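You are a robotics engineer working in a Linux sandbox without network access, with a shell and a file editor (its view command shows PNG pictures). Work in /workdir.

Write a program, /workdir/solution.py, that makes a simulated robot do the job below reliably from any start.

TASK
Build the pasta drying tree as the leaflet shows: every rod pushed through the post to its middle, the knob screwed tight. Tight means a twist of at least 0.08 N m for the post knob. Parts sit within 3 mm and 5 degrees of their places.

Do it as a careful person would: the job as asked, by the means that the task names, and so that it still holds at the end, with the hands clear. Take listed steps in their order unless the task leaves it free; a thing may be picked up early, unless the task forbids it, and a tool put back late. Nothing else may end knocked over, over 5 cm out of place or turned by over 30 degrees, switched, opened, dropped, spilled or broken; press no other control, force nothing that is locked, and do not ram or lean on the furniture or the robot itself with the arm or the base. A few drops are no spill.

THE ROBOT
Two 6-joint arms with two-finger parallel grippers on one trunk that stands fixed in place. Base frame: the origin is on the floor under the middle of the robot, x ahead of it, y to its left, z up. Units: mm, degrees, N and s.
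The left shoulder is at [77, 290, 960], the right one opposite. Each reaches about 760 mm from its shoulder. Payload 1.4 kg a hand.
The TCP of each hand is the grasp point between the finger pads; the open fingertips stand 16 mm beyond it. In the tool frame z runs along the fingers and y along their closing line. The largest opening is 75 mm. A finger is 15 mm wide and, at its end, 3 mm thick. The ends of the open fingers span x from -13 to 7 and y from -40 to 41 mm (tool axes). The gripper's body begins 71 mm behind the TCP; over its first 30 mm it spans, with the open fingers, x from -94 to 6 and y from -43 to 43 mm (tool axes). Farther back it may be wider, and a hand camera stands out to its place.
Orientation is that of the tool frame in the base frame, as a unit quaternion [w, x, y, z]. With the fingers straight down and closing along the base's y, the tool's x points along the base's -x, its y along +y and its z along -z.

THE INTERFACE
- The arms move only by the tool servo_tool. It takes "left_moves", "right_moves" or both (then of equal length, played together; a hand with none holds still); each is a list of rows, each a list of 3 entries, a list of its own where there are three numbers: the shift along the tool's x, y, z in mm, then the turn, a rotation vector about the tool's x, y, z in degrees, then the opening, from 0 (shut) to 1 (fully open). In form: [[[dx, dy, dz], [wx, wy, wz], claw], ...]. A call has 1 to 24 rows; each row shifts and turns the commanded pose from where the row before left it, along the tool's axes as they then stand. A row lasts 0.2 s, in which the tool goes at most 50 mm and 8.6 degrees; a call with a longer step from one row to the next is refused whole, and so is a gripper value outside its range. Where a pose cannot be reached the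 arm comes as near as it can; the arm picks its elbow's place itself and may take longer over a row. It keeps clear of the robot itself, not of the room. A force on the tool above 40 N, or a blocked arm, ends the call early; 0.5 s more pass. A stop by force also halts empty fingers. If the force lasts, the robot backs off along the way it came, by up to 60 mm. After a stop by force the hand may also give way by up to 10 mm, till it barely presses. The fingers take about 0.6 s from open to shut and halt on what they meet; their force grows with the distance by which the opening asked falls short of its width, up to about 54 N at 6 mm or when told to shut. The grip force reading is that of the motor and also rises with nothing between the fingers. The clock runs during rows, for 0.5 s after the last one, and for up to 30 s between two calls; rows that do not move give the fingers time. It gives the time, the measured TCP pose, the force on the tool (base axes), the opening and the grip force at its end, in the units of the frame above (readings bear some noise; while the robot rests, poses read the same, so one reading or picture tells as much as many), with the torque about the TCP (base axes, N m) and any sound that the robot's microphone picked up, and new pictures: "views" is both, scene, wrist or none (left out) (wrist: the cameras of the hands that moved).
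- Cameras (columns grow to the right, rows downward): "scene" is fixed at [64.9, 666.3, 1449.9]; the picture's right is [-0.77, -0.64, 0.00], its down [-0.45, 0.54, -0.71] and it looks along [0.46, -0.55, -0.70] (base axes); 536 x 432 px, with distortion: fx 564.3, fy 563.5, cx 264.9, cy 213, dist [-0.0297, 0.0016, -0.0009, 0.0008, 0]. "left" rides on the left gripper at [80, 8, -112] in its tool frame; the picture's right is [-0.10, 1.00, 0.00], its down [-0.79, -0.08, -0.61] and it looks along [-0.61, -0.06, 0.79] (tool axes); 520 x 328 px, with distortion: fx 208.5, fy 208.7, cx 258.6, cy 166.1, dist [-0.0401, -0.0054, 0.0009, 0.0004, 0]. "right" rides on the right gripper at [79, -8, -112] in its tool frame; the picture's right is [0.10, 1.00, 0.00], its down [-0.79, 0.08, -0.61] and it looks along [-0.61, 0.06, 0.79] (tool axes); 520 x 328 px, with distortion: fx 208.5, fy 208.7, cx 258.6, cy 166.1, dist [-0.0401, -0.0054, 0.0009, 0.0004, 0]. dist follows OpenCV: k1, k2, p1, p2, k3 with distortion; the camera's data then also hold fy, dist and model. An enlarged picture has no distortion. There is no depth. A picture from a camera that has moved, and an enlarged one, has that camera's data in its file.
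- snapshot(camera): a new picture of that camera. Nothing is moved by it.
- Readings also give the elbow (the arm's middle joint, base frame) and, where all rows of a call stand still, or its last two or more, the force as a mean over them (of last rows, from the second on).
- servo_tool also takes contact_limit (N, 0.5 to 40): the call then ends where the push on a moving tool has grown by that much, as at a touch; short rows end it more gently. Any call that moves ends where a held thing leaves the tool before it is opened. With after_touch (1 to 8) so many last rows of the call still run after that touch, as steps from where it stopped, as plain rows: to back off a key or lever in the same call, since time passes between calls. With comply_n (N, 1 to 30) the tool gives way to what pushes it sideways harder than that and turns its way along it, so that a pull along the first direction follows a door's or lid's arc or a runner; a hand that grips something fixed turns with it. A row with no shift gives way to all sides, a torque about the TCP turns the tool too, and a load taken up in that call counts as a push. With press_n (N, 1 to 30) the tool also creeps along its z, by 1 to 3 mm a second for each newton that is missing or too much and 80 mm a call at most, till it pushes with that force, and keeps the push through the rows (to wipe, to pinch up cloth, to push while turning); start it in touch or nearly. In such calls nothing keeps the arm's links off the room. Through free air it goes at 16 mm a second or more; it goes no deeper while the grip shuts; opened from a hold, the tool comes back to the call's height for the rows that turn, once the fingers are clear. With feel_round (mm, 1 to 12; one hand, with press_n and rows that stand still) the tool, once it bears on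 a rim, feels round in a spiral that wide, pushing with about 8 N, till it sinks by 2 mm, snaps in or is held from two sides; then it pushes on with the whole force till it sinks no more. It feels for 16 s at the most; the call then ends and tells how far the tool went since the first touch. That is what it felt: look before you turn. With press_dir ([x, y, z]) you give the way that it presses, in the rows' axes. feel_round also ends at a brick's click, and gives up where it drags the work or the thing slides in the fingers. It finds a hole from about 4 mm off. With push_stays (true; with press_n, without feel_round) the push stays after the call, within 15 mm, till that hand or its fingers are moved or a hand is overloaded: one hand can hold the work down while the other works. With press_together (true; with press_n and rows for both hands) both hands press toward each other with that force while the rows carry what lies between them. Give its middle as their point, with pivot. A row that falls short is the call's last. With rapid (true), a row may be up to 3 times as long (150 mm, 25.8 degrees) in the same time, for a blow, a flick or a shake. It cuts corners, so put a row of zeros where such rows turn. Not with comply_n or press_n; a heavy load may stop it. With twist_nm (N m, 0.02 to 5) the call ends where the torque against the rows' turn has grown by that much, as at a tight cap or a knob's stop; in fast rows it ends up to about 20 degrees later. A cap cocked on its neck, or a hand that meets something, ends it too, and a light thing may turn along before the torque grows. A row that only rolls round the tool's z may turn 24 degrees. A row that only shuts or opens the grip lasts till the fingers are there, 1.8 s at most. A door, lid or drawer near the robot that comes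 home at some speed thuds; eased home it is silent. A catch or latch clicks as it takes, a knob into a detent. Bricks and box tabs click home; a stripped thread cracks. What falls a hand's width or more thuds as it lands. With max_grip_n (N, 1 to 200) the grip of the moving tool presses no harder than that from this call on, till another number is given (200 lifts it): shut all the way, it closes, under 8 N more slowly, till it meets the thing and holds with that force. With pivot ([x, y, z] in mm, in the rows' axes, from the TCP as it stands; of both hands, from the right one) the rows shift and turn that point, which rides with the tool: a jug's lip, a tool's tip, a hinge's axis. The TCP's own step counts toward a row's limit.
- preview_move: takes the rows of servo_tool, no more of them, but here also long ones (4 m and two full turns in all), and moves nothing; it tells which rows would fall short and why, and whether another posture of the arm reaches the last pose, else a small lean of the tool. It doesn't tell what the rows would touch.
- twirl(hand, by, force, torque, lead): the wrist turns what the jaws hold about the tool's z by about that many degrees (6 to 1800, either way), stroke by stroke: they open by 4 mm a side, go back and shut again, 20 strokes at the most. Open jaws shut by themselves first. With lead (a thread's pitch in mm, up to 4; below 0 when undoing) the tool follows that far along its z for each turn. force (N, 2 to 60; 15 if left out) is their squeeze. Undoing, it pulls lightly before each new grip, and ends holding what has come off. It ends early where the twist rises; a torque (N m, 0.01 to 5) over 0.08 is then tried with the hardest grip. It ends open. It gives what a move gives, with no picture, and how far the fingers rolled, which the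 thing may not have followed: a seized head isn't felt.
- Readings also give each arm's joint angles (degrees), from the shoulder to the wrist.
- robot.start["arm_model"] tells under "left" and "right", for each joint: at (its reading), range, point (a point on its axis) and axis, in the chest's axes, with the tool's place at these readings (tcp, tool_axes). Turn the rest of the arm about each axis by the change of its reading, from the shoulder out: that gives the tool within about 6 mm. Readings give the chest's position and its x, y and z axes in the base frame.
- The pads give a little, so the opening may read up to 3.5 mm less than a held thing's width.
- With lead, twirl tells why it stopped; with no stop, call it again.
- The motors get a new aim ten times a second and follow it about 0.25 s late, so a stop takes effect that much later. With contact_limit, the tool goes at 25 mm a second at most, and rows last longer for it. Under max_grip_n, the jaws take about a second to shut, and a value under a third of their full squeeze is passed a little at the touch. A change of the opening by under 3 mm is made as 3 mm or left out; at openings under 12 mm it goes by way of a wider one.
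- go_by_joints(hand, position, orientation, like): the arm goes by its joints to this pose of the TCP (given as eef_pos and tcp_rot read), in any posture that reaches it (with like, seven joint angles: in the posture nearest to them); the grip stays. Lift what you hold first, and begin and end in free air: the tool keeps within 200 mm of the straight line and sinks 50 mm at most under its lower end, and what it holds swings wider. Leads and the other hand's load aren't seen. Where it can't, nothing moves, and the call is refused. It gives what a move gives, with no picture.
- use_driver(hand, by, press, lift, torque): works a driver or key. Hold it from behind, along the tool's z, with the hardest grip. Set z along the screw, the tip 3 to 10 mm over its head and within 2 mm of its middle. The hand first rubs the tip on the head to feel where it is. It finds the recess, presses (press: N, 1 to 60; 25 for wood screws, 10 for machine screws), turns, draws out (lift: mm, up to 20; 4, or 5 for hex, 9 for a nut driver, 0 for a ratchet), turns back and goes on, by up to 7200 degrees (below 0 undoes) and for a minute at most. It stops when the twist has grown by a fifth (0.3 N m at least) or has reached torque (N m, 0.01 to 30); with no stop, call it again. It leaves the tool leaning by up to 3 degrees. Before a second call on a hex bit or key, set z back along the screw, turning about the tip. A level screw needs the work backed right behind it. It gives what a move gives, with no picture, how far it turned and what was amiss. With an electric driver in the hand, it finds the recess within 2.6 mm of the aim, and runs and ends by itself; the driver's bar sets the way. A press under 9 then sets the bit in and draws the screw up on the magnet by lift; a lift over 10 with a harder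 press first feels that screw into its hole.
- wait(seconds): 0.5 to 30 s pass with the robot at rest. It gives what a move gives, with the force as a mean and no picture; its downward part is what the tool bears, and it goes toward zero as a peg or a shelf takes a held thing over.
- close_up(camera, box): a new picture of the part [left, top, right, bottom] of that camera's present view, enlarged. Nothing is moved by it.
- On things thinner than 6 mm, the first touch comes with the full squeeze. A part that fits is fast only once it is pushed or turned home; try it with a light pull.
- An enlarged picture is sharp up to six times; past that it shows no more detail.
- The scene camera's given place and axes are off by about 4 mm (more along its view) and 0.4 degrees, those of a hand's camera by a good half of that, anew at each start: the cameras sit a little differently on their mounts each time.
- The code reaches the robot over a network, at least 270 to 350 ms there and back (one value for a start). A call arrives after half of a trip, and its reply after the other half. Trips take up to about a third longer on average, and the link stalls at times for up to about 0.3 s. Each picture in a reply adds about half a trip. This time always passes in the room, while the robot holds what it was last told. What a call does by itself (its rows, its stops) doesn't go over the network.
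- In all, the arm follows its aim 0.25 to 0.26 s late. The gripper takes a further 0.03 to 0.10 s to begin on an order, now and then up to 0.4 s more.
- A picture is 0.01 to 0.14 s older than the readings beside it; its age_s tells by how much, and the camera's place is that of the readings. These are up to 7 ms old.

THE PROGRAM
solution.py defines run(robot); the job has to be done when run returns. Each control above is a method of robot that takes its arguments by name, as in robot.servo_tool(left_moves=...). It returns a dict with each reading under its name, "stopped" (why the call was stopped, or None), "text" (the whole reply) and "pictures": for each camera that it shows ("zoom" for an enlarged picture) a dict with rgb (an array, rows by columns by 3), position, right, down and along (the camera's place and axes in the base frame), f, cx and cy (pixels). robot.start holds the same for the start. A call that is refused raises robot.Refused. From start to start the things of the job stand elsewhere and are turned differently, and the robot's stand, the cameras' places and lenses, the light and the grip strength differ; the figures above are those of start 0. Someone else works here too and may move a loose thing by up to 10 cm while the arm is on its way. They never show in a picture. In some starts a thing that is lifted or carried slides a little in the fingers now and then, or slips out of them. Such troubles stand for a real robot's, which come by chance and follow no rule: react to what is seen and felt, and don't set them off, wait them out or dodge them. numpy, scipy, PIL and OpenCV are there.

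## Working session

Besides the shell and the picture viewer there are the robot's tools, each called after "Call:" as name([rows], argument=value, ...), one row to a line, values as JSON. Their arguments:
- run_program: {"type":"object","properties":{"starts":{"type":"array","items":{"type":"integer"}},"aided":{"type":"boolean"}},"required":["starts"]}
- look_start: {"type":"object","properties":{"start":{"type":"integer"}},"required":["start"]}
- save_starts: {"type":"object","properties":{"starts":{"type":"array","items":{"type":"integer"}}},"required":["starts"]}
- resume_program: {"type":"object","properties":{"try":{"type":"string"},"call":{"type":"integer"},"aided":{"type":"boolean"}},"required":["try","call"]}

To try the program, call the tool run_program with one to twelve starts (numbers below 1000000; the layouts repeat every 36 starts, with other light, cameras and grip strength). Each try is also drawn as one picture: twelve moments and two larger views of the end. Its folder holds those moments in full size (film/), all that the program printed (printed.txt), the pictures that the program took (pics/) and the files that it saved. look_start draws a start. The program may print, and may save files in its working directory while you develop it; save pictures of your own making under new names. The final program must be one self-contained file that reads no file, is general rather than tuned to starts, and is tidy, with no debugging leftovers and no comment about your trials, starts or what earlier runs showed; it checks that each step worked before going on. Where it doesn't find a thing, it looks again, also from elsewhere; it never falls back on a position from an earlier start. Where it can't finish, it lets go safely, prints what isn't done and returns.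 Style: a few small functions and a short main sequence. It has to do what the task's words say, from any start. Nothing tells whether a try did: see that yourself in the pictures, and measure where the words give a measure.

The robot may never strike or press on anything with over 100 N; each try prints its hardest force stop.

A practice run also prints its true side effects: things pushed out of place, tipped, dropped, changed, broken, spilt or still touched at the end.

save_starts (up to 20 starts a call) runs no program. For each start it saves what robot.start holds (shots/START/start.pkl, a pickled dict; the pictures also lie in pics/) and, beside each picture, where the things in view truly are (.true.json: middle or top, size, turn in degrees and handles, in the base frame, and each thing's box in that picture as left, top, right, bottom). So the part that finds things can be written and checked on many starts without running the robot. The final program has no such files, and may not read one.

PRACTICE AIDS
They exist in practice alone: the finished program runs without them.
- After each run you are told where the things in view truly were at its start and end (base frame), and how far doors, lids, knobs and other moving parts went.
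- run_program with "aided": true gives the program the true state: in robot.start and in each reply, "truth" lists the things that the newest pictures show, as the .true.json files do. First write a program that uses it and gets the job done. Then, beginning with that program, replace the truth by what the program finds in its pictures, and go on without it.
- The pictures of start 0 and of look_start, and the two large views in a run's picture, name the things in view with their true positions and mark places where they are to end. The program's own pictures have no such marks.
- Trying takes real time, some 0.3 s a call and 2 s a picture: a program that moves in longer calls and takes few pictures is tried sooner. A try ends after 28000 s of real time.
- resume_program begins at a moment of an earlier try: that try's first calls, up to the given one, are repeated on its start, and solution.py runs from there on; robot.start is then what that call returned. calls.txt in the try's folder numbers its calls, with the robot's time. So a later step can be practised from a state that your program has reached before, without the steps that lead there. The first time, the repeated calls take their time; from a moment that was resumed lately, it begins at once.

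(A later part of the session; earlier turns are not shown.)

```bash
cd /workdir; cat src/m3_arm.py src/m5_see.py
```

```text
# ---------------------------------------------------------------- the arms

JOINT_RANGE = np.array([(-146, 171), (-86, 116), (16, 173), (-86, 86), (4, 176), (-116, 116)])
DEAD_BAND = np.array([.3, .9, .55, .5, .4, .45])           # how far friction lets a joint trail
STIFFNESS = np.array([80, 80, 80, 10, 10, 10]) * np.radians(1)     # of the joints, in N m a degree
FLANGE = shift(166.3, 0, -44) @ turn(Y, 90)
FULL_OPEN = 75


def chain(a, b, radius, end_radius=None):
    """Balls (x, y, z, radius) that fill a rod from a to b."""
    ends = np.array([[*a, radius], [*b, end_radius or radius]], float)
    return np.linspace(*ends, int(norm(ends[0, :3] - ends[1, :3]) / max(6, ends[:, 3].min())) + 2)


def carried(T, balls):
    out = np.einsum("...ij,nj->...ni", T[..., :3, :3], balls[:, :3]) + T[..., None, :3, 3]
    return np.concatenate([out, np.broadcast_to(balls[:, 3:], out.shape[:-1] + (1,))], -1)


def hand_pose(place, azimuth, pitch, roll=0):
    """The tool pointing that way and that far down; at no roll its camera hangs below it."""
    return shift(place) @ turn(Z, azimuth) @ turn(Y, 90 + pitch) @ turn(Z, roll)


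UPPER_ARM = chain([0, 0, 60], [0, 0, 264], 42)
FOREARM = np.vstack([chain([0, 0, 0], [50, 0, 60], 42), chain([70, 0, 60], [245, 0, 60], 36)])
WRIST = np.vstack([chain([0, 0, 0], [74, 0, 50], 38), chain([74, 0, 0], [74, 0, 50], 38)])


def hand_balls(opening, side):
    balls = [chain([-44, 0, -160], [-44, 0, -105], 34), chain([0, 0, -126], [70, 6 * side, -122], 12),
             [[86, 8 * side, -120, 22]]]
    for s in (1, -1):
        y = s * opening / 2
        balls += [chain([-74, 23 * s, -84], [-14, 23 * s, -84], 24),
                  chain([-3, y + 2 * s, 10], [-6, y + 7 * s, -58], 7, 13),
                  chain([-16, y + 4 * s, -12], [-46, y + 7 * s, -48], 9, 14),
                  chain([-30, y + 8 * s, -60], [-84, y + 5 * s, -66], 14)]
    return np.vstack(balls)


class Arm:
    """One arm with its hand and camera. Joint angles and poses are true ones, not as read."""

    def __init__(self, robot, name):
        self.robot, self.name, self.side = robot, name, 1 if name == "left" else -1
        self.base_as_read = shift(60, 300 * self.side, 960)
        self.base = self.usual_base = self.base_as_read     # pictures shift the base to suit the present posture
        self.doubt = 1                                      # of that shift: 1 after a long move, near 0 after a look
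        self.offset = np.zeros(6)
        self.take_reading(robot.start)
        self.aim, self.goal, self.lead = self.as_read, self.q_read, np.zeros(6)
        self.rows, self.opening, self.holds, self.partner = [], FULL_OPEN, None, None
        self.press = None                                   # a point in the tool's frame and the force to exert there
        self.way_out = None                                 # a free pose that it can go straight back to
        picture = robot.start["pictures"][name]
        self.camera = self.camera_as_read = inv(self.as_read) @ camera_pose(picture)
        self.balance = white_balance(picture["rgb"])
        self.wide = View(picture, np.eye(4), self.balance)

    def links(self, q):
        q, s = np.asarray(q, float).T, self.side
        upper = self.base @ turn(Z, -s * q[0]) @ shift(20, 0, 0) @ turn(Y, q[1])
        fore = upper @ shift(0, 0, 264) @ turn(Y, q[2] - 90)
        wrist = fore @ shift(245, 0, 60) @ turn(Y, q[3])
        return upper, fore, wrist, wrist @ shift(74, 0, 0) @ turn(Z, s * (q[4] - 90)) @ turn(X, -s * q[5]) @ FLANGE

    def fk(self, q):
        return self.links(q)[3]

    def ik(self, T):
        """The joint angles for a pose; not a number where it is too far."""
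        hand = inv(self.base) @ T @ inv(FLANGE)
        swing = heading(hand[:3, 3])
        hand = turn(Z, -swing) @ hand
        pitch, yaw, roll = Rotation.from_matrix(hand[:3, :3]).as_euler("YZX", degrees=True)
        x, _, z = hand[:3, 3] - [20, 0, 0] - 74 * turn(Y, pitch)[:3, 0]
        a, b, c = 264, np.hypot(245, 60), np.hypot(x, z)
        if not 30 < c < a + b:
            return np.full(6, np.nan)
        lean = heading([z, x]) - np.degrees(np.arccos((a * a + c * c - b * b) / (2 * a * c)))
        bend = heading([245, 60]) + np.degrees(np.arccos((c * c - a * a - b * b) / (2 * a * b)))
        return np.array([-self.side * swing, lean, bend, wrap(pitch - lean - bend + 90),
                         90 + self.side * yaw, -self.side * roll])

    def slack(self, q):
        """How far the joints are from the ends of their ranges."""
        read = np.nan_to_num(q, nan=999) - self.offset
        return np.minimum(read - JOINT_RANGE[:, 0], JOINT_RANGE[:, 1] - read).min(-1)

    def balls(self, q, opening=None, load=np.zeros((0, 4))):
        hand = np.vstack([hand_balls(self.opening if opening is None else opening, self.side), load])
        return np.concatenate([carried(T, b) for T, b in zip(self.links(q), (UPPER_ARM, FOREARM, WRIST, hand))], -2)

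    @property
    def load(self):
        return carried(self.holds.lies, self.holds.balls) if self.holds else np.zeros((0, 4))

    def bulk(self):
        return self.balls(self.q, load=self.load)

    def take_reading(self, reply):
        w, x, y, z = reply[self.name + "_tcp_rot"]
        self.as_read = shift(reply[self.name + "_eef_pos"])
        self.as_read[:3, :3] = Rotation.from_quat([x, y, z, w]).as_matrix()
        self.q_read = self.ik(self.base @ inv(self.base_as_read) @ self.as_read)
        self.width = reply[self.name + "_width"]
        self.force = np.array(reply[self.name + "_wrist_force"]) #dev

    @property
    def q(self):
        return self.q_read + self.offset

    @property
    def tool(self):
        return self.fk(self.q)

    def sag(self, q):
        """How far each joint has to be set off to bear what the hand holds, and to press as it should."""
        loads = [self.press] if self.press else []
        if self.holds:
            loads.append((apply(self.holds.lies, self.holds.balls[:, :3].mean(0)), self.holds.weight * Z))
        tools = self.fk(q + np.eye(7, 6))
        work = sum((tools @ [*point, 1])[:, :3] @ force for point, force in loads) + np.zeros(7)
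        return np.degrees(work[:6] - work[6]) / 1000 / STIFFNESS

    def plan(self, path):
        """Adds rows that lead the joints along a path, each a dead band ahead of where it is wanted."""
        for q in np.asarray(path) - self.offset:
            self.lead = np.clip(self.lead + 6 * (q - self.goal), -DEAD_BAND, DEAD_BAND)
            aim = self.base_as_read @ inv(self.base) @ self.fk(q + self.lead + self.sag(q + self.offset))
            step = untwist(inv(self.aim) @ aim)
            count = int(max(norm(step[:3]) / 48, norm(step[3:]) / 8.3)) + 1
            for left in range(count, 0, -1):
                step = (untwist(inv(self.aim) @ aim) / left).round(4)
                self.rows.append([step[:3].tolist(), step[3:].tolist(), self.opening / FULL_OPEN])
                self.aim = self.aim @ twist(step)
            self.doubt = min(1, self.doubt + np.abs(q - self.goal).max() / 60)
            self.goal = q

    def play(self, path, **options):
        self.plan(path)
        rows, self.rows, self.doubt = self.rows, [], max(self.doubt, .3)
        for first in range(0, len(rows), 24):
            reply = self.robot.servo_tool(**{self.name + "_moves": rows[first:first + 24]}, **options)
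            self.take_reading(reply)
            self.partner.take_reading(reply)
            if reply["stopped"]:
                self.aim, self.goal, self.lead = self.as_read, self.q_read, np.zeros(6)
                self.confirm()
                raise Trouble(f"the {self.name} arm was stopped: {reply['stopped']}")

    def confirm(self):
        """States the commanded pose outright, for a long chain of steps drifts."""
        x, y, z, w = Rotation.from_matrix(self.aim[:3, :3]).as_quat()
        with contextlib.suppress(self.robot.Refused):
            self.take_reading(self.robot.go_by_joints(hand=self.name, position=self.aim[:3, 3].tolist(),
                                                      orientation=[w, x, y, z]))

    @property
    def wanted(self):
        return self.fk(self.goal + self.offset)

    def straight(self, poses, step):
        """Joint angles along straight lines through the poses, so many mm a row."""
        path = []
        for A, B in zip(poses, poses[1:]):
            move = untwist(inv(A) @ B)
            count = int(max(norm(move[:3]), 4 * norm(move[3:])) / step) + 1
            path += [self.ik(A @ twist(move * (k + 1) / count)) for k in range(count)]
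        if self.slack(np.array(path)).min() < -1.5:
            raise Trouble(f"out of the {self.name} arm's reach")

    def glide(self, *poses, step=12, **options):
        path = self.straight([self.wanted, *poses], step)
        self.play(np.vstack([path, path[-1]]), **options)

    def settle(self, pose, tolerance):
        """Makes up for what friction kept the tool short of a pose."""
        for _ in range(3):
            if norm((pose - self.tool)[:3, 3]) > tolerance:
                self.glide(shift((pose - self.tool)[:3, 3] * .8) @ self.wanted)

    def close_in(self, end, run_up):
        """Comes to a pose from a run-up in the joints, so that each stops out of a steady motion."""
        b = self.ik(end)
        out = np.linspace(self.goal + self.offset, b + run_up, 4)[1:]
        self.play(np.vstack([out, np.linspace(b + run_up, b, 6), b]))

    def run_up(self, start, end):
        step = self.ik(start) - self.ik(end)
        return np.copysign(np.maximum(np.abs(step), 1.2), step)

    def sweep(self, *stations):
        """Goes by the joints through the stations, easing in and out."""
        stations = [self.goal + self.offset, *stations]
        path = []
        for a, b in zip(stations, stations[1:]):
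            count = int(np.abs(b - a).max() / 5) + 3
            path += [a + (b - a) * (1 - np.cos(np.pi * (k + 1) / count)) / 2 for k in range(count)]
        self.play(path + [path[-1]])

    def set_fingers(self, opening, **options):
        """Opens or shuts the fingers with the joints at ease, so that none of them jumps."""
        self.goal, self.lead = self.q_read, np.zeros(6)
        self.plan([self.q])
        self.opening = opening
        self.play([self.q] * 2, **options)
        log('  fingers', self.name, opening, self.width) #dev

    def camera_at(self, q_read):
        return self.fk(q_read + self.offset) @ self.camera

    def look(self, at=None):
        """A picture; enlarged to just these points, if any are given."""
        pose = self.camera_at(self.q_read)
        if at is None:
            picture = self.robot.snapshot(camera=self.name)["pictures"][self.name]
        else:
            picture = self.robot.close_up(camera=self.name, box=self.wide.box(apply(inv(pose), at)))["pictures"]["zoom"]
        view = View(picture, pose, self.balance, picture["f"] / self.wide.focal[0])
        view.arm, view.q_read = self, self.q_read
        return view


# ---------------------------------------------------------------- keeping track of parts

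ARM_DOUBT = np.array([2.5, 2.5, 2.5, .5, .5, .5])


def freedom(thing):
    """The frame in which an arm or a part may be off, by how much as a rule, and by how much after a mishap."""
    if isinstance(thing, Arm):
        return thing.tool, thing.doubt * ARM_DOUBT, thing.doubt * ARM_DOUBT * 1.5
    if isinstance(thing.on, Arm):
        return np.eye(4), (1.5, .6, 1.5, 1.2, 1.5, .8), (6, .5, 6, 3, 6, 1)
    if thing.on:
        on_axis = shift(*-thing.lies[:2, 3], 0) @ thing.lies
        return on_axis, (.3, .3, 3, .6, .6, 0), (0, 0, 12, 0, 0, 0)
    if thing.askew:
        return shift(thing.lies[:3, 3]), (2.5, 2.5, 2.5, 2, 2, 2), (10, 10, 5, 5, 5, 5)
    lean = .6 * (thing.name == "post" and thing.lies[2, 2] > .9)       # it is loose in its socket
    return shift(thing.lies[:3, 3]), (2.5, 2.5, 0, lean, lean, 2), (14, 14, 0, 2.5 * lean, 2.5 * lean, 6)


def displaced(thing, state, v):
    pivot = freedom(thing)[0]
    return pivot @ twist(v) @ inv(pivot) @ state


def unhidden(cell, part):
    """A part's outline without what the other parts hide."""
    others = [p for p in cell.parts if p is not part and p.known and p.pose[2, 3] > part.pose[2, 3] - 40]
    balls = np.vstack([NOTHING] + [carried(inv(part.pose) @ p.pose, p.balls) for p in others])
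    balls = balls[cdist(balls[:, :3], part.balls[:, :3]).min(1) < 160]

    def shape(eye):
        outline = part.shape(eye)
        outline = outline[outline[:, 7] > 0]
        return only(outline, ~behind_balls(outline[:, :3], eye, balls))
    return shape


def fit_state(views, start, shapes, reaches):
    """Fits the poses of some arms and parts to the views; start has each one's pose on what bears it."""
    arms, pivots = [thing for thing in start if isinstance(thing, Arm)], [freedom(thing)[0] for thing in start]
    chains = [(pivot, inv(pivot) @ state) for pivot, state in zip(pivots, start.values())]
    fixed = {part.on: frame_of(part.on) for part in shapes}
    as_taken = [(arm, arm.tool, [view for view in views if view.arm is arm]) for arm in arms]

    def state(x):
        return {thing: a @ twist(v) @ b for thing, (a, b), v in zip(start, chains, x.reshape(-1, 6))}

    def model(x):
        poses = state(x)
        for part in shapes:
            poses[part] = poses.get(part.on, fixed[part.on]) @ poses[part]
        return [(tool @ inv(poses[arm]) @ poses[part], shapes[part], *own)
                for arm, tool, own in as_taken for part in shapes]

    fit = Fit(views, model, np.ravel([freedom(thing)[1] for thing in start]), reaches)
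    fit.state, fit.pairs = state(fit.x), list(itertools.product(arms, shapes))
    fit.things = model(fit.x) #dev
    return fit


def weak(fit):
    """The arms and parts whose outlines lie badly on the pictures."""
    supports = [fit.support(k) for k in range(len(fit.pairs))]
    return [thing for pair, (found, shown) in zip(fit.pairs, supports) if found < .6 * shown - 2 for thing in pair]


def observe(cell, views, *parts, guesses=()):
    """Measures parts (bearers first) and the arms that took the views; guesses are other places for the parts."""
    shapes = {part: unhidden(cell, part) for part in parts}
    start = {**{view.arm: view.arm.tool for view in views}, **{part: part.lies for part in parts}}
    wide, coarse = [view for view in views if view.zoom < 1.01], (7, 4, 2)
    fits = [fit_state(wide, {**start, **guess}, shapes, coarse) for guess in [{}, *guesses]]
    best = max(fits, key=lambda fit: fit.score)
    scores = [int(f.score) for f in fits] #dev
    for _ in range(24):
        if suspects := weak(best):
            thing = suspects[cell.random.integers(len(suspects))]
            guess = {thing: displaced(thing, start[thing], cell.random.normal(0, freedom(thing)[2]))}
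            fit = fit_state(wide, {**best.state, **guess}, shapes, coarse)
            best = fit if fit.score > best.score + 4 else best
            scores.append(int(fit.score)) #dev
    fit = fit_state(views, best.state, shapes, (2.5, 1.5, .8))
    noted(views, fit, start, scores) #dev
    for part in parts:
        found, shown = fit.support(*[k for k, pair in enumerate(fit.pairs) if pair[1] is part])
        if found < max(12, .42 * shown):
            raise Missing(part)
    for thing, pose in fit.state.items():
        if isinstance(thing, Arm):
            thing.base, thing.doubt = pose @ inv(thing.tool) @ thing.base, .03
        else:
            thing.lies = pose


def viewpoints(cell, eye, marks, wanted, keep_out):
    """Poses from which a hand's camera sees the marks from about one of the wanted directions, best first."""
    options, wanted, focus = [], unit(np.array(wanted, float)), marks.mean(0)
    hiding = eye.partner.bulk()
    for _ in range(3000):
        ideal = wanted[cell.random.integers(len(wanted))]
        way, far = unit(ideal + cell.random.normal(0, cell.random.uniform(.1, .7), 3)), cell.random.uniform(125, 280)
        camera = (frame(focus + far * way, cell.random.normal(size=3), -way)
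                  @ turn(Y, cell.random.uniform(-28, 28)) @ turn(X, -20))
        q = eye.ik(camera @ inv(eye.camera))
        if eye.slack(q) > 4:
            hidden = behind_balls(marks, camera[:3, 3], hiding).mean()
            options.append((6 * norm(way - ideal) + 6 * hidden + far / 50 + norm((q - eye.q) * TRAVEL) / 150, q))
    obstacles = np.vstack([cell.things(), hiding, keep_out])
    for _, q in sorted(options, key=lambda option: option[0]):
        if cell.clearance(eye, q, obstacles)[0] > 22:
            yield eye.fk(q)


def watch(cell, eye, marks, wanted, keep_out):
    for pose in itertools.islice(viewpoints(cell, eye, marks, wanted, keep_out), 8):
        with contextlib.suppress(Trouble):
            return cell.travel(eye, pose)
    raise Trouble(f"the {eye.name} hand finds no place to look from")


def round_about(point, size):
    return point + size * np.vstack([np.eye(3), -np.eye(3)])
```

```bash
cd /workdir; cat src/m4_cell.py
```

```text
# ---------------------------------------------------------------- the work place

FOOT = dict(
    balls=np.vstack([chain([-100, y, 0], [100, y, 0], 14) for y in (-10, 10)]),
    weight=1.5, width=44, opening=62, grip=200, resting=shift(0, 0, 12), plan=(1, 18),
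    grasps=[shift(45, 0, 9) @ turn(Z, flip) @ turn(Y, 180 - lean) for flip, lean in grid((0, 180), (0, 15, 30, -15))])
FEET = dict(FOOT, balls=np.vstack([FOOT["balls"], carried(turn(Z, 90), FOOT["balls"])]), grasps=[])
POST = dict(
    balls=np.vstack([grid([0], [0], np.arange(12, POST_TOP, 12), [POST_R + 1]), grid((-4, 4), [0], (-14, -4), [14])]),
    weight=2.1, width=36, opening=50, grip=200, resting=frame([-134, 0, 18], Z, X), plan=(1, 20),
    grasps=[turn(Z, round_) @ hand_pose([0, 0, height], 180, lean) @ shift(0, 0, -8)
            for height, lean in ((68, 10), (68, 18), (130, 0), (190, 10)) for round_ in range(-90, 90, 4)])
ROD = dict(
    balls=chain([0, 0, -136], [0, 0, 136], 6),
    weight=.15, width=10, opening=28, grip=20, resting=frame([0, 0, 6], -Z, X), plan=(2, 10),
    grasps=[shift(0, 0, 80) @ turn(Y, 90 + lean) @ turn(Z, 180) @ shift(0, 0, -7) for lean in (-15, 0, 15, 30)])
BALL = dict(
    balls=np.array([[0, 0, 8, 14], [0, 0, 24, 18.]]),
    weight=.15, width=34, opening=54, grip=15, resting=np.eye(4), plan=(1, 22),
    grasps=[hand_pose([0, 0, 24], 0, pitch) for pitch in (42, 65, 90)])


class Part:
    """A part of the kit: its outline, the balls that fill it, and where it was last seen."""

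    def __init__(self, name, shape, balls, weight, width, opening, grip, resting, plan, grasps):
        self.name, self.shape, self.balls, self.weight = name, shape, balls, weight
        self.width, self.opening, self.grip = width, opening, grip
        self.resting = resting                  # its pose when it lies on the board
        self.plan = plan                        # its colour class and its height when it lies
        self.grasps = grasps                    # the tool's poses in its frame
        self.lies, self.on = None, None         # its pose on what bears it: a hand, another part or nothing
        self.askew = False                      # whether its height and tilt are open to doubt

    @property
    def known(self):
        return self.lies is not None and (not isinstance(self.on, Part) or self.on.known)

    @property
    def pose(self):
        return frame_of(self.on) @ self.lies

    def put(self, pose, on=None):
        self.askew &= on is None
        if isinstance(self.on, Arm):
            self.on.holds = None
        if isinstance(on, Arm):
            on.holds = self
        self.lies, self.on = None if pose is None else inv(frame_of(on)) @ pose, on


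def frame_of(thing):
    return np.eye(4) if thing is None else thing.tool if isinstance(thing, Arm) else thing.pose


NOTHING = np.zeros((0, 4))
TRAVEL = np.array([1, 1, 1, .6, .6, .5])        # how much each joint counts toward a way's length


def gap(a, b):
    return (cdist(a[:, :3], b[:, :3]) - a[:, 3:] - b[:, 3]).min(initial=999)


class Cell:
    """The robot, the board and the parts."""

    def __init__(self, robot):
        self.robot = robot
        self.arms = self.left, self.right = Arm(robot, "left"), Arm(robot, "right")
        self.left.partner, self.right.partner = self.right, self.left
        self.lower = Part("lower foot", lambda eye: foot_shape(eye, True), **FOOT)
        self.cross = Part("cross foot", lambda eye: foot_shape(eye, False), **FOOT)
        self.feet = Part("pair of feet", feet_shape, **FEET)
        self.post = Part("post", post_shape, **POST)
        self.knob = Part("knob", knob_shape, **BALL)
        self.rods = [Part("rod", rod_shape, **ROD) for _ in RACK]
        self.parts = [self.lower, self.cross, self.post, self.knob] + self.rods
        self.board, self.site = None, None      # site: where the lower foot is to lie
        self.random = np.random.default_rng(0)

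    def things(self, *ignore):
        """The balls of all parts that are in no hand."""
        return np.vstack([NOTHING] + [carried(p.pose, p.balls) for p in self.parts
                                      if p.known and not isinstance(p.on, Arm) and p not in ignore])

    def clearance(self, arm, q, obstacles, opening=None, load=NOTHING):
        """How far the arm and its load are from everything else, for each row of joint angles."""
        balls = arm.balls(np.atleast_2d(q), opening, load)
        upper, links = len(UPPER_ARM), len(UPPER_ARM) + len(FOREARM) + len(WRIST)
        hand = balls.shape[1] - len(load)
        (x, y, z), r = np.moveaxis(apply(inv(self.board), balls[..., :3]), -1, 0), balls[..., 3]
        board, leaflet = z + 6, 210 + .3 * z - x
        wall, side_table = np.maximum(y + 416, -280 - x), np.maximum(480 - y, z - 220)
        room = np.min([board, wall, side_table, leaflet], 0) - r
        room[:, links:] = np.minimum(room, balls[..., 0] - r - 120)[:, links:]     # the robot's trunk
        return np.array([min(near, gap(b, obstacles), gap(b[links:], b[:upper]), gap(b[hand:], b[:links]))
                         for b, near in zip(balls, room[:, upper:].min(1))])

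    def route(self, arm, goal, margin=22):
        """Stations on a free way to these joint angles. Near its ends the way may be as tight as they are."""
        start, obstacles = arm.q, np.vstack([self.things(), arm.partner.bulk()])

        def room(q):
            return self.clearance(arm, q, obstacles, load=arm.load)

        def free(qs):
            need = np.minimum(margin, np.min([c + .6 * np.abs(qs - q).max(1) for q, c in tight], 0))
            return all((room(qs[k::4]) >= need[k::4]).all() for k in range(min(4, len(qs))))

        def joined(a, b):
            return free(np.linspace(a, b, int(norm((a - b) * TRAVEL) / 2) + 4))

        def nearest(ways, q):
            return min(ways, key=lambda way: norm((way[-1] - q) * TRAVEL))

        def shortened(way):
            ahead = next(k for k in range(len(way) - 1, 0, -1) if k == 1 or joined(way[0], way[k]))
            return [way[ahead]] + (shortened(way[ahead:]) if ahead < len(way) - 1 else [])

        tight = [(q, min(margin, room(q)[0] - 2)) for q in (start, goal)]
        if joined(start, goal):
            return [goal]
        out, home = [[start]], [[goal]]         # ways that lead away from either end
        for k in range(1200):
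            aim = start + self.random.random() * (goal - start) + self.random.normal(0, min(40, 10 + k / 6), 6)
            ways = (out, home)[k % 2]
            way = nearest(ways, aim)
            via = way[-1] + (aim - way[-1]) * min(1, 18 / norm((aim - way[-1]) * TRAVEL))
            if arm.slack(via) > 3 and joined(way[-1], via):
                ways.append(way + [via])
                first, second = nearest(out, via), nearest(home, via)
                if joined(first[-1], second[-1]):
                    return shortened(first + second[::-1])
        if margin > 15:
            return self.route(arm, goal, 13)
        raise Trouble(f"no free way for the {arm.name} arm")

    def travel(self, arm, pose):
        """Takes the tool to a pose round all obstacles."""
        arm.base, arm.way_out = arm.usual_base, None
        goal = arm.ik(pose)
        if arm.slack(goal) < 0 or self.clearance(arm, goal, self.things())[0] < -4:
            raise Trouble(f"out of the {arm.name} arm's reach")
        arm.sweep(*self.route(arm, goal))
        arm.confirm()
        arm.way_out, arm.doubt = pose, 1

    def parking(self, arm):
        y = np.clip(310 * arm.side, self.board[1, 3] - 310, self.board[1, 3] + 410)
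        return hand_pose([255, y, 1015], -15 * arm.side, 76)

    def park(self, arm, partner_may_yield=True):
        try:
            if norm(untwist(inv(self.parking(arm)) @ arm.tool)) > 25:
                self.travel(arm, self.parking(arm))
        except Trouble:
            if not partner_may_yield:
                raise
            self.park(arm.partner, False)
            self.park(arm, False)

    def parked(self, arm):
        """The room that a parked arm takes, with some to spare."""
        return arm.balls(arm.ik(self.parking(arm)), FULL_OPEN) + [0, 0, 0, 20]

    def merit(self, arm, poses, obstacles, opening, load=NOTHING):
        """How comfortably the arm takes all these poses beside its parked partner; below zero where it cannot."""
        q = list(itertools.takewhile(lambda q: arm.slack(q) > 2, map(arm.ik, poses)))
        if len(q) < len(poses):
            return -99
        obstacles = np.vstack([obstacles, self.parked(arm.partner)])
        slack, room = arm.slack(np.array(q)).min(), self.clearance(arm, q, obstacles, opening, load).min()
        return min(slack - 3, 2 * room + 4, 8 + min(slack, 25) / 2 + min(room, 12))


# ---------------------------------------------------------------- the first look round

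SURVEY = [(290, 270, 1000, 0, 90, 0), (360, 170, 980, -100, 90, 40), (380, 120, 890, -40, 50, 100),
          (330, 220, 890, -60, 50, -40), (400, 100, 890, -10, 60, 0),
          (390, 40, 910, -40, 90, -70), (350, 90, 920, -80, 100, -60), (270, 80, 960, 10, 50, 110)]


def find_mount(arm, views):
    """How far the camera sits from its given place, by where the open fingers show in its pictures."""
    own = [copy.copy(view) for view in views if view.arm is arm]
    for view in own:
        view.pose = arm.camera_as_read
    fit = Fit(own, lambda x: [(inv(shift(x)), fingers_shape)], [3, 3, 3], (6, 3.5, 2, 1))
    return fit.x if fit.share > .7 else np.zeros(3)


def calibrate(cell, sightings, mounts):
    """Fits each arm's joint offsets, base and camera mount, and the board's place, to sightings of the board."""
    expected = np.ravel([np.r_[np.zeros(9), mount, np.zeros(3)] for mount in mounts])
    spread = np.array([.7, .7, .7, 3, 3, 3, 15, 15, 4, .5, .5, 1, .3, .3, .3] * 2)
    usual = [arm.ik(hand_pose([380, 250 * arm.side, 800], 0, 90)) for arm in cell.arms]
    terms = []
    for view, fit in sightings:
        seen = inv(view.pose) @ fit.poses[0]
        wobble = np.array([untwist(inv(seen) @ twist(d) @ seen) for d in np.diag([.7, .7, .7, .15, .15, .15])])
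        terms.append((view, inv(seen), np.linalg.cholesky(inv(2 * inv(fit.information) + wobble.T @ wobble))))

    def misfit(x):
        astray = []
        for arm, own, q in zip(cell.arms, x[:30].reshape(2, 15), usual):
            arm.offset, arm.camera = own[:6], twist(own[9:]) @ arm.camera_as_read
            arm.base = arm.usual_base = shift(own[6:9]) @ arm.base_as_read
            astray += list((arm.fk(q + arm.offset) - arm.fk(q))[:3, 3] + own[6:9])
        cell.board = shift(x[30], x[31], BOARD_Z) @ turn(Z, x[32])
        errors = np.array([untwist(unseen @ inv(view.arm.camera_at(view.q_read)) @ cell.board) @ weight
                           for view, unseen, weight in terms])
        errors /= (1 + (errors ** 2).sum(1, keepdims=True) / 30) ** .35
        return np.r_[errors.ravel(), (x[:30] - expected) / spread, np.array(astray) / 3]

    misfit(least_squares(misfit, np.r_[expected, cell.board[:2, 3], 0], x_scale="jac", max_nfev=30).x)


def calibrate_on(cell, views):
    mounts = [find_mount(arm, views) for arm in cell.arms]
    sightings = [(view, sight_board(view, cell.board)) for view in views]
    for reaches in ((9, 4.5, 2), (4.5, 2, 2), None):
        sightings = [(view, fit) for view, fit in sightings if fit and fit.share > .5]
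        log('sightings', [(v.arm.name[0], round(float(f.share), 2)) for v, f in sightings]) #dev
        if min(sum(view.arm is arm for view, _ in sightings) for arm in cell.arms) < 3:
            raise Trouble("the board was not found")
        calibrate(cell, sightings, mounts)
        for view in views:
            view.pose = view.arm.camera_at(view.q_read)
        if reaches:
            sightings = [(view, fit_board(view, cell.board, reaches)) for view in views]


def look_round(cell, stops):
    """Pictures of the board from several sides, by both hands."""
    views = []
    for arm in cell.arms:
        cell.park(arm.partner)
        for x, y, z, azimuth, pitch, roll in stops:
            pose = hand_pose([x, y * arm.side, z], azimuth * arm.side, pitch, roll * arm.side)
            with contextlib.suppress(Trouble):
                if not cell.rods[0].known or cell.merit(arm, [pose], cell.things(), FULL_OPEN) > 18:
                    cell.travel(arm, pose)
                    views.append(arm.look())
    cell.park(cell.right)
    return views


def fit_part(part, views, guess, spread, reaches):
    return Fit(views, lambda x: [(guess @ twist(x), part.shape)], spread, reaches)


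def attitudes(cell, part):
    """The ways in which a part may lie at a place where it shows from above."""
    if part is cell.post:
        return [turn(Z, end) @ part.resting @ turn(Z, spin) for end, spin in grid((0, 180), (0, 45, 90, 135))]
    if part is cell.knob:
        return [part.resting] + [shift(0, 0, 17) @ turn(Z, a) @ turn(Y, 78) @ shift(0, 0, -20) for a in range(0, 360, 45)]
    return [part.resting @ turn(X, tilt) for tilt in (0, 22, -22)]


def likely_places(cell, views, part, floor):
    """Places on that level where the pictures agree on a part's colour, and a map of that agreement."""
    colour, height = part.plan
    plans = np.array([plan_view(view, floor + height) for view in views])
    x, y, _ = apply(inv(cell.board), MAP).T
    on_table = (x > -290) & (x < 185) & (np.abs(y) < 470)
    plan = (plans[..., colour].sum(0) / (plans.sum((0, 3)) + .5)) ** 2 * on_table.reshape(plans.shape[1:3])
    balls = carried(part.resting, part.balls)

    def template(x, y):
        outside = (cdist(np.column_stack([x, y]), balls[:, :2]) - balls[:, 3]).min(1)
        return ((outside < -1) - .6 * ((outside > 2) & (outside < 11)))[:, None]

    extent = CELL * int(np.abs(balls[:, :2]).max() / CELL + 9)
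    places = best_matches(plan[..., None], template, extent, [0] if part is cell.knob else np.arange(-90, 90, 4), 3)
    return [shift(floor * Z) @ place for place in places], plan.ravel()


def search(cell, views, part):
    """The likeliest pose of a lying part anywhere on the table, and how well the pictures bear it out."""
    def judged(guess):
        filled = plan[cdist(apply(guess, part.balls[:, :3])[:, :2], MAP[:, :2]).argmin(1)].mean()
        if filled < .2 or gap(carried(guess, part.balls), known) < -12:
            return 0, guess
        fit = fit_part(part, views, guess, [8, 8, 8, 8, 4, 4], (9, 6, 4, 2))
        return fit.count / (fit.shows.sum() + 12) * ramp(filled, .1, .5), fit.poses[0]

    known, found = cell.things(part), []
    views = [view.without(known[known[:, 2] < BOARD_Z + 50]) for view in views]
    for floor in (BOARD_Z, TABLE_Z):
        places, plan = likely_places(cell, views, part, floor)
        for attitude in attitudes(cell, part):
            if all(worth < .6 for worth, _ in found):
                found += [judged(place @ attitude) for place in places]
    log('    candidates', part.name, np.sort([int(100 * w) for w, _ in found])[::-1][:8]) #dev
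    return max(found, key=lambda option: option[0])


def note_found(part, pose):
    """Notes where a part lies; flat on the board or on the table, if it nearly does."""
    z = Z if part.resting[2, 2] > .5 else pose[:3, 2] * [1, 1, 0]
    flats = [frame([*pose[:2, 3], level + part.resting[2, 3]], pose[:3, 0], z) for level in (BOARD_Z, TABLE_Z)]
    flats = [flat for flat in flats if np.abs(untwist(inv(flat) @ pose)).max() < 5]
    part.put(flats[0] if flats else pose)
    part.askew = not flats


def find(cell, parts, views=()):
    """Finds lying parts, and looks again from more sides while some are missing."""
    views, parts = list(views), list(parts)
    for part in parts:
        part.put(None)
    for stops in ([], SURVEY[:4], SURVEY[4:], [np.add(stop, [-30, 60, 40, 0, 0, 0]) for stop in SURVEY]):
        views += look_round(cell, stops) if stops else []
        while parts and views:
            (worth, pose), part = max(((search(cell, views, part), part) for part in parts), key=lambda o: o[0][0])
            if worth < .45:
                log('search fails', part.name, untwist(pose), round(worth, 2)) #dev
                break
            note_found(part, pose)
            log('search', part.name, untwist(pose), round(worth, 2), part.askew, truth(part)) #dev
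            parts.remove(part)
        if not parts:
            return
    raise Trouble(f"the {parts[0].name} was not found")


def survey(cell):
    """Finds the board and all parts, and calibrates both arms on the way."""
    pictures = cell.robot.start["pictures"].values()
    first = [sight_board(View(p, camera_pose(p), white_balance(p["rgb"]))) for p in pictures]
    places = [fit.poses[0][:2, 3] for fit in first if fit]
    cell.board = shift(*(np.median(places, 0) if places else (400, 0)), BOARD_Z)
    views = look_round(cell, SURVEY)
    calibrate_on(cell, views)
    cell.post.put(cell.board @ CRADLE)
    for rod, place in zip(cell.rods, RACK):
        rod.put(cell.board @ place)
    find(cell, [cell.lower, cell.cross, cell.knob], views)
```

```bash
cd /workdir; cat src/m6_hands.py
```

```text
# ---------------------------------------------------------------- picking and placing

# A goal lists the poses that a held part has to go through: where it is wanted, a free one before that, and more.
Plan = collections.namedtuple("Plan", "merit arm grasp goal pose", defaults=[None] * 4)


def best_of(plans):
    return max(plans, key=lambda plan: plan.merit, default=Plan(-99))


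def lifted(pose, height):
    return shift(0, 0, height) @ pose


def backed(pose, distance):
    return pose @ shift(0, 0, -distance)


def alike(cell, part, pose):
    """The poses in which a part looks the same as in this one."""
    if part in cell.rods:
        return [frame(pose[:3, 3], -Z, end * pose[:3, 2]) for end in (1, -1)]
    return [pose @ turn(Z, a) for a in range(0, 360, 15 if part is cell.knob else 180)]


def goals_over(cell, part, place):
    """The goals for a part that is to be lowered onto a place."""
    return [[pose, lifted(pose, 47)] for pose in alike(cell, part, place)]


def uses_of(cell, part, grasps, goals, obstacles=None):
    """For each arm and grasp that can serve one of the goals, the plan that does so best."""
    def plan(arm, grasp, goal):
        tools = [pose @ grasp for pose in goal]
        merit = cell.merit(arm, tools + [backed(tool, 45) for tool in tools[:2]], obstacles, part.opening)
        if merit > 0:
            merit = min(merit, cell.merit(arm, tools[1:2], obstacles, part.opening, carried(inv(grasp), part.balls)))
        return Plan(merit, arm, grasp, goal)

    obstacles = cell.things(part) if obstacles is None else obstacles
    holds = [(part.on, inv(part.lies))] if isinstance(part.on, Arm) else itertools.product(cell.arms, grasps)
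    uses = [best_of(plan(arm, grasp, goal) for goal in goals) for arm, grasp in holds]
    return [use for use in uses if use.merit > 0]


def best_pick(cell, part, place, uses):
    """The one of these uses for which the part is best picked up at a place."""
    if isinstance(part.on, Arm):
        return best_of(uses)
    obstacles, plans = cell.things(part), []
    for use, pose in itertools.product(uses, alike(cell, part, place)):
        tool = pose @ use.grasp
        ease = cell.merit(use.arm, [tool, backed(tool, 60), lifted(tool, 50)], obstacles, part.opening)
        plans.append(use._replace(merit=.9 * min(ease, use.merit) + .1 * max(ease, use.merit), pose=pose))
    return best_of(plans)


def gripping(arm):
    return -5 < arm.width - arm.holds.width < 3


def check_grip(arm):
    if not gripping(arm):
        raise Trouble(f"the {arm.holds.name} is not in the hand")


def pick(cell, part, plan):
    def tool():
        pose = part.pose @ plan.grasp
        tips = apply(pose, grid((-10, 5), (-part.opening / 2, part.opening / 2), [16]))
        return lifted(pose, max(0, BOARD_Z + 1.5 - tips[:, 2].min()))

    arm = plan.arm
    part.put(plan.pose)
    cell.park(arm.partner)
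    arm.opening = part.opening
    cell.travel(arm, backed(tool(), 60))
    observe(cell, [arm.look()], part)
    arm.glide(backed(tool(), 24))
    observe(cell, [arm.look()], part)
    arm.glide(tool(), step=5)
    arm.settle(tool(), 2)
    arm.set_fingers(0, max_grip_n=part.grip)
    part.put(part.pose, arm)
    check_grip(arm)
    arm.way_out = lifted(arm.tool, 50)
    arm.glide(lifted(arm.tool, 15), arm.way_out, step=8)
    check_grip(arm)
    observe(cell, [arm.look()], part)


def let_go(arm, on=None):
    part = arm.holds
    part.put(part.pose, on)
    arm.set_fingers(part.opening)


def put_down(cell, part, place):
    arm = part.on
    cell.travel(arm, lifted(place, 45) @ inv(part.lies))
    observe(cell, [arm.look()], part)
    arm.glide(lifted(place, 12) @ inv(part.lies), lifted(place, -3) @ inv(part.lies), step=4)
    check_grip(arm)
    let_go(arm)
    part.put(shift((part.pose - place)[:3, 3] * [1, 1, 0]) @ place)
    arm.glide(backed(arm.tool, 55))
    observe(cell, [arm.look()], part)


def free_places(cell, part, keep_clear):
    """Places on the board where a part would lie clear of the other things."""
    obstacles = np.vstack([cell.things(part), keep_clear])
    for x, y, yaw, spin in cell.random.uniform((-150, -170, -180, -45), (100, 250, 180, 45), (3000, 4)):
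        place = cell.board @ shift(x, y, 0) @ turn(Z, yaw) @ part.resting
        if part is cell.post:
            place = place @ turn(Z, heading(part.pose[2, :2]) + spin)
        balls = carried(place, part.balls)
        x, y, _ = apply(inv(cell.board), balls[:, :3]).T
        if -152 < x.min() and x.max() < 104 and -175 < y.min() and y.max() < 255 and gap(balls, obstacles) > 18:
            yield place


def set_aside(cell, part, keep_clear, uses=()):
    """Lays a part down elsewhere, if possible where it can be picked up for one of the uses."""
    held = isinstance(part.on, Arm)
    with hand_freed(part):
        places = [(best_pick(cell, part, place, uses).merit, place)
                  for place in itertools.islice(free_places(cell, part, keep_clear), 60)]
    grasps = [g for g in part.grasps if held or best_pick(cell, part, part.pose, [Plan(99, a, g) for a in cell.arms]).merit > 0]
    plans = []
    for worth, place in sorted(places, key=lambda option: -option[0]):
        goals = goals_over(cell, part, place)[:None if held else 1]
        plan = best_pick(cell, part, part.pose, uses_of(cell, part, grasps, goals))
        if plan.merit > 0:
            plans.append(plan._replace(merit=min(plan.merit, 20) + min(worth, 20)))
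        if len(plans) == 8:
            break
    if not plans:
        raise Trouble(f"the {part.name} cannot be moved")
    if not held:
        pick(cell, part, best_of(plans))
    put_down(cell, part, best_of(plans).goal[0])


@contextlib.contextmanager
def hand_freed(part):
    """Lets a part count as lying for a while, to plan how it could be picked up."""
    lies, on = part.lies, part.on
    part.lies, part.on = part.pose, None
    yield
    part.lies, part.on = lies, on


def round_the_tree(cell):
    return np.array([[*cell.site[:3, 3], 130]])


def fetch(cell, part, grasps, goals):
    """Takes a part so that it can be brought to one of the goals, and gives that goal."""
    for arm in cell.arms:
        if arm.holds and arm.holds is not part:
            set_aside(cell, arm.holds, round_the_tree(cell))
    for _ in range(4):
        plan = best_pick(cell, part, part.pose, uses_of(cell, part, grasps, goals))
        log('fetch', part.name, plan.arm and plan.arm.name, round(plan.merit, 1), plan.arm and untwist(plan.grasp)) #dev
        if plan.merit > 0:
            if not isinstance(part.on, Arm):
                pick(cell, part, plan)
            return plan.goal
        with hand_freed(part):
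            uses = uses_of(cell, part, grasps, goals)
        set_aside(cell, part, round_the_tree(cell) if part is cell.knob else NOTHING, uses)
    raise Trouble(f"the {part.name} cannot be brought to its place")


# ---------------------------------------------------------------- fitting parts together

class Joint:
    """A held part whose nose has to go into a mouth on another part; both have their z along that way."""

    def __init__(self, cell, part, nose, base, goal, depth):
        self.cell, self.part, self.nose, self.base, self.goal, self.depth = cell, part, nose, base, goal, depth
        self.arm, self.eye = part.on, part.on.partner
        self.mouth_on_base = inv(base.pose) @ backed(goal[0] @ nose, depth)

    @property
    def mouth(self):
        return self.base.pose @ self.mouth_on_base

    @property
    def error(self):
        return untwist(inv(self.mouth) @ self.part.pose @ self.nose)

    def tool_at(self, depth, lean=np.eye(4)):
        return self.mouth @ lean @ shift(0, 0, depth) @ inv(self.part.lies @ self.nose)

    def station_eye(self, ways, keep_out=NOTHING):
        """Takes the other hand's camera to where it sees the mouth from one of these directions."""
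        q = [self.arm.ik(backed(pose @ inv(self.part.lies), d)) for pose in self.goal for d in (0, 50)]
        swept = [self.arm.balls(q, self.part.opening) for q in q if np.isfinite(q).all()]
        marks = round_about(apply(self.mouth, [0, 0, -8]), 12)
        watch(self.cell, self.eye, marks, ways, np.vstack([keep_out, carried(self.goal[0], self.part.balls), *swept]))

    def see(self, guesses=()):
        check_grip(self.arm)
        views = [self.arm.look(), self.eye.look(), self.eye.look(round_about(self.mouth[:3, 3], 45))]
        observe(self.cell, views, self.base, self.part, guesses=guesses)
        log('   joint', self.error, self.arm.force) #dev

    def line_up(self, gap, tolerance, lean=np.eye(4)):
        """Brings the nose squarely before the mouth."""
        arm = self.arm
        run_up = arm.run_up(self.tool_at(-gap - 12, lean), self.tool_at(-gap, lean))
        lags = [untwist(inv(arm.tool) @ arm.wanted)]
        for k in range(14):
            arm.close_in(self.tool_at(-gap, lean) @ twist(np.mean(lags[-3:], 0)), run_up)
            lags.append(untwist(inv(arm.tool) @ arm.wanted))
            log('   by readings', self.error) #dev
            if norm(self.error[:2]) < tolerance + .05 * k:
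                self.see()
                if norm(self.error[:2]) < tolerance + .05 * k:
                    return
        raise Trouble(f"the {self.part.name} cannot be lined up")

    def seat(self, play):
        """Feels the way into the mouth, which takes hold after some play, and presses the part home lightly."""
        arm, way, stalls = self.arm, self.mouth[:3, 2], 0
        arm.glide(shift(way * (play + 7 - self.error[2])) @ arm.wanted, step=2)
        self.see()
        before = play + .5
        while self.error[2] < self.depth - 1.2:
            depth, entered = self.error[2], self.error[2] > play + 2
            if depth > before + 1.5:
                wriggle = [self.tool_at(min(depth + 8, self.depth + 1), turn(Z, a)) for a in (0, 1.5, -1.5, 0)]
            elif (stalls := stalls + 1) > 3:
                raise Trouble(f"the {self.part.name} does not go in")
            else:
                arm.press = (self.part.lies @ self.nose)[:3, 3], (2.5 if entered else 1.2) * way
                wriggle = [self.tool_at(depth + 3, shift(stalls * ray) @ turn(Z, 2.5 * ray[0]))
                           for ray in [0 * Z, *circle(6), 0 * Z]]
            arm.glide(*wriggle, step=2 if arm.press else 4)
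            arm.press, before = None, depth
            self.see()
        arm.glide(self.tool_at(self.depth + 2), step=2)


def slot_in(cell, part, grasps, base, home, nose, depth, play=0):
    """Fetches a part and lowers it into its place on the base; gives the pose in which it then sits."""
    goal = fetch(cell, part, grasps, goals_over(cell, part, base.pose @ home))
    joint = Joint(cell, part, shift(0, 0, nose) @ turn(X, 180), base, goal, depth)
    cell.travel(joint.arm, joint.tool_at(-22))
    joint.station_eye([turn(Z, a)[:3, :3] @ (base.pose[:3, 0] + .6 * Z) for a in (45, 135, 225, 315)])
    joint.see()
    joint.line_up(2, .8)
    joint.seat(play)
    let_go(joint.arm, base)
    part.put(joint.mouth @ shift(0, 0, joint.error[2]) @ inv(joint.nose), base)
    joint.arm.glide(backed(joint.arm.tool, 55))
    observe(cell, [joint.arm.look(), joint.eye.look()], base, part)
    log('   seated', joint.error) #dev
    if abs(joint.error[2] - depth) > 2:
        raise Trouble(f"the {part.name} does not sit in its place")
    return joint.mouth @ shift(0, 0, depth) @ inv(joint.nose)
```

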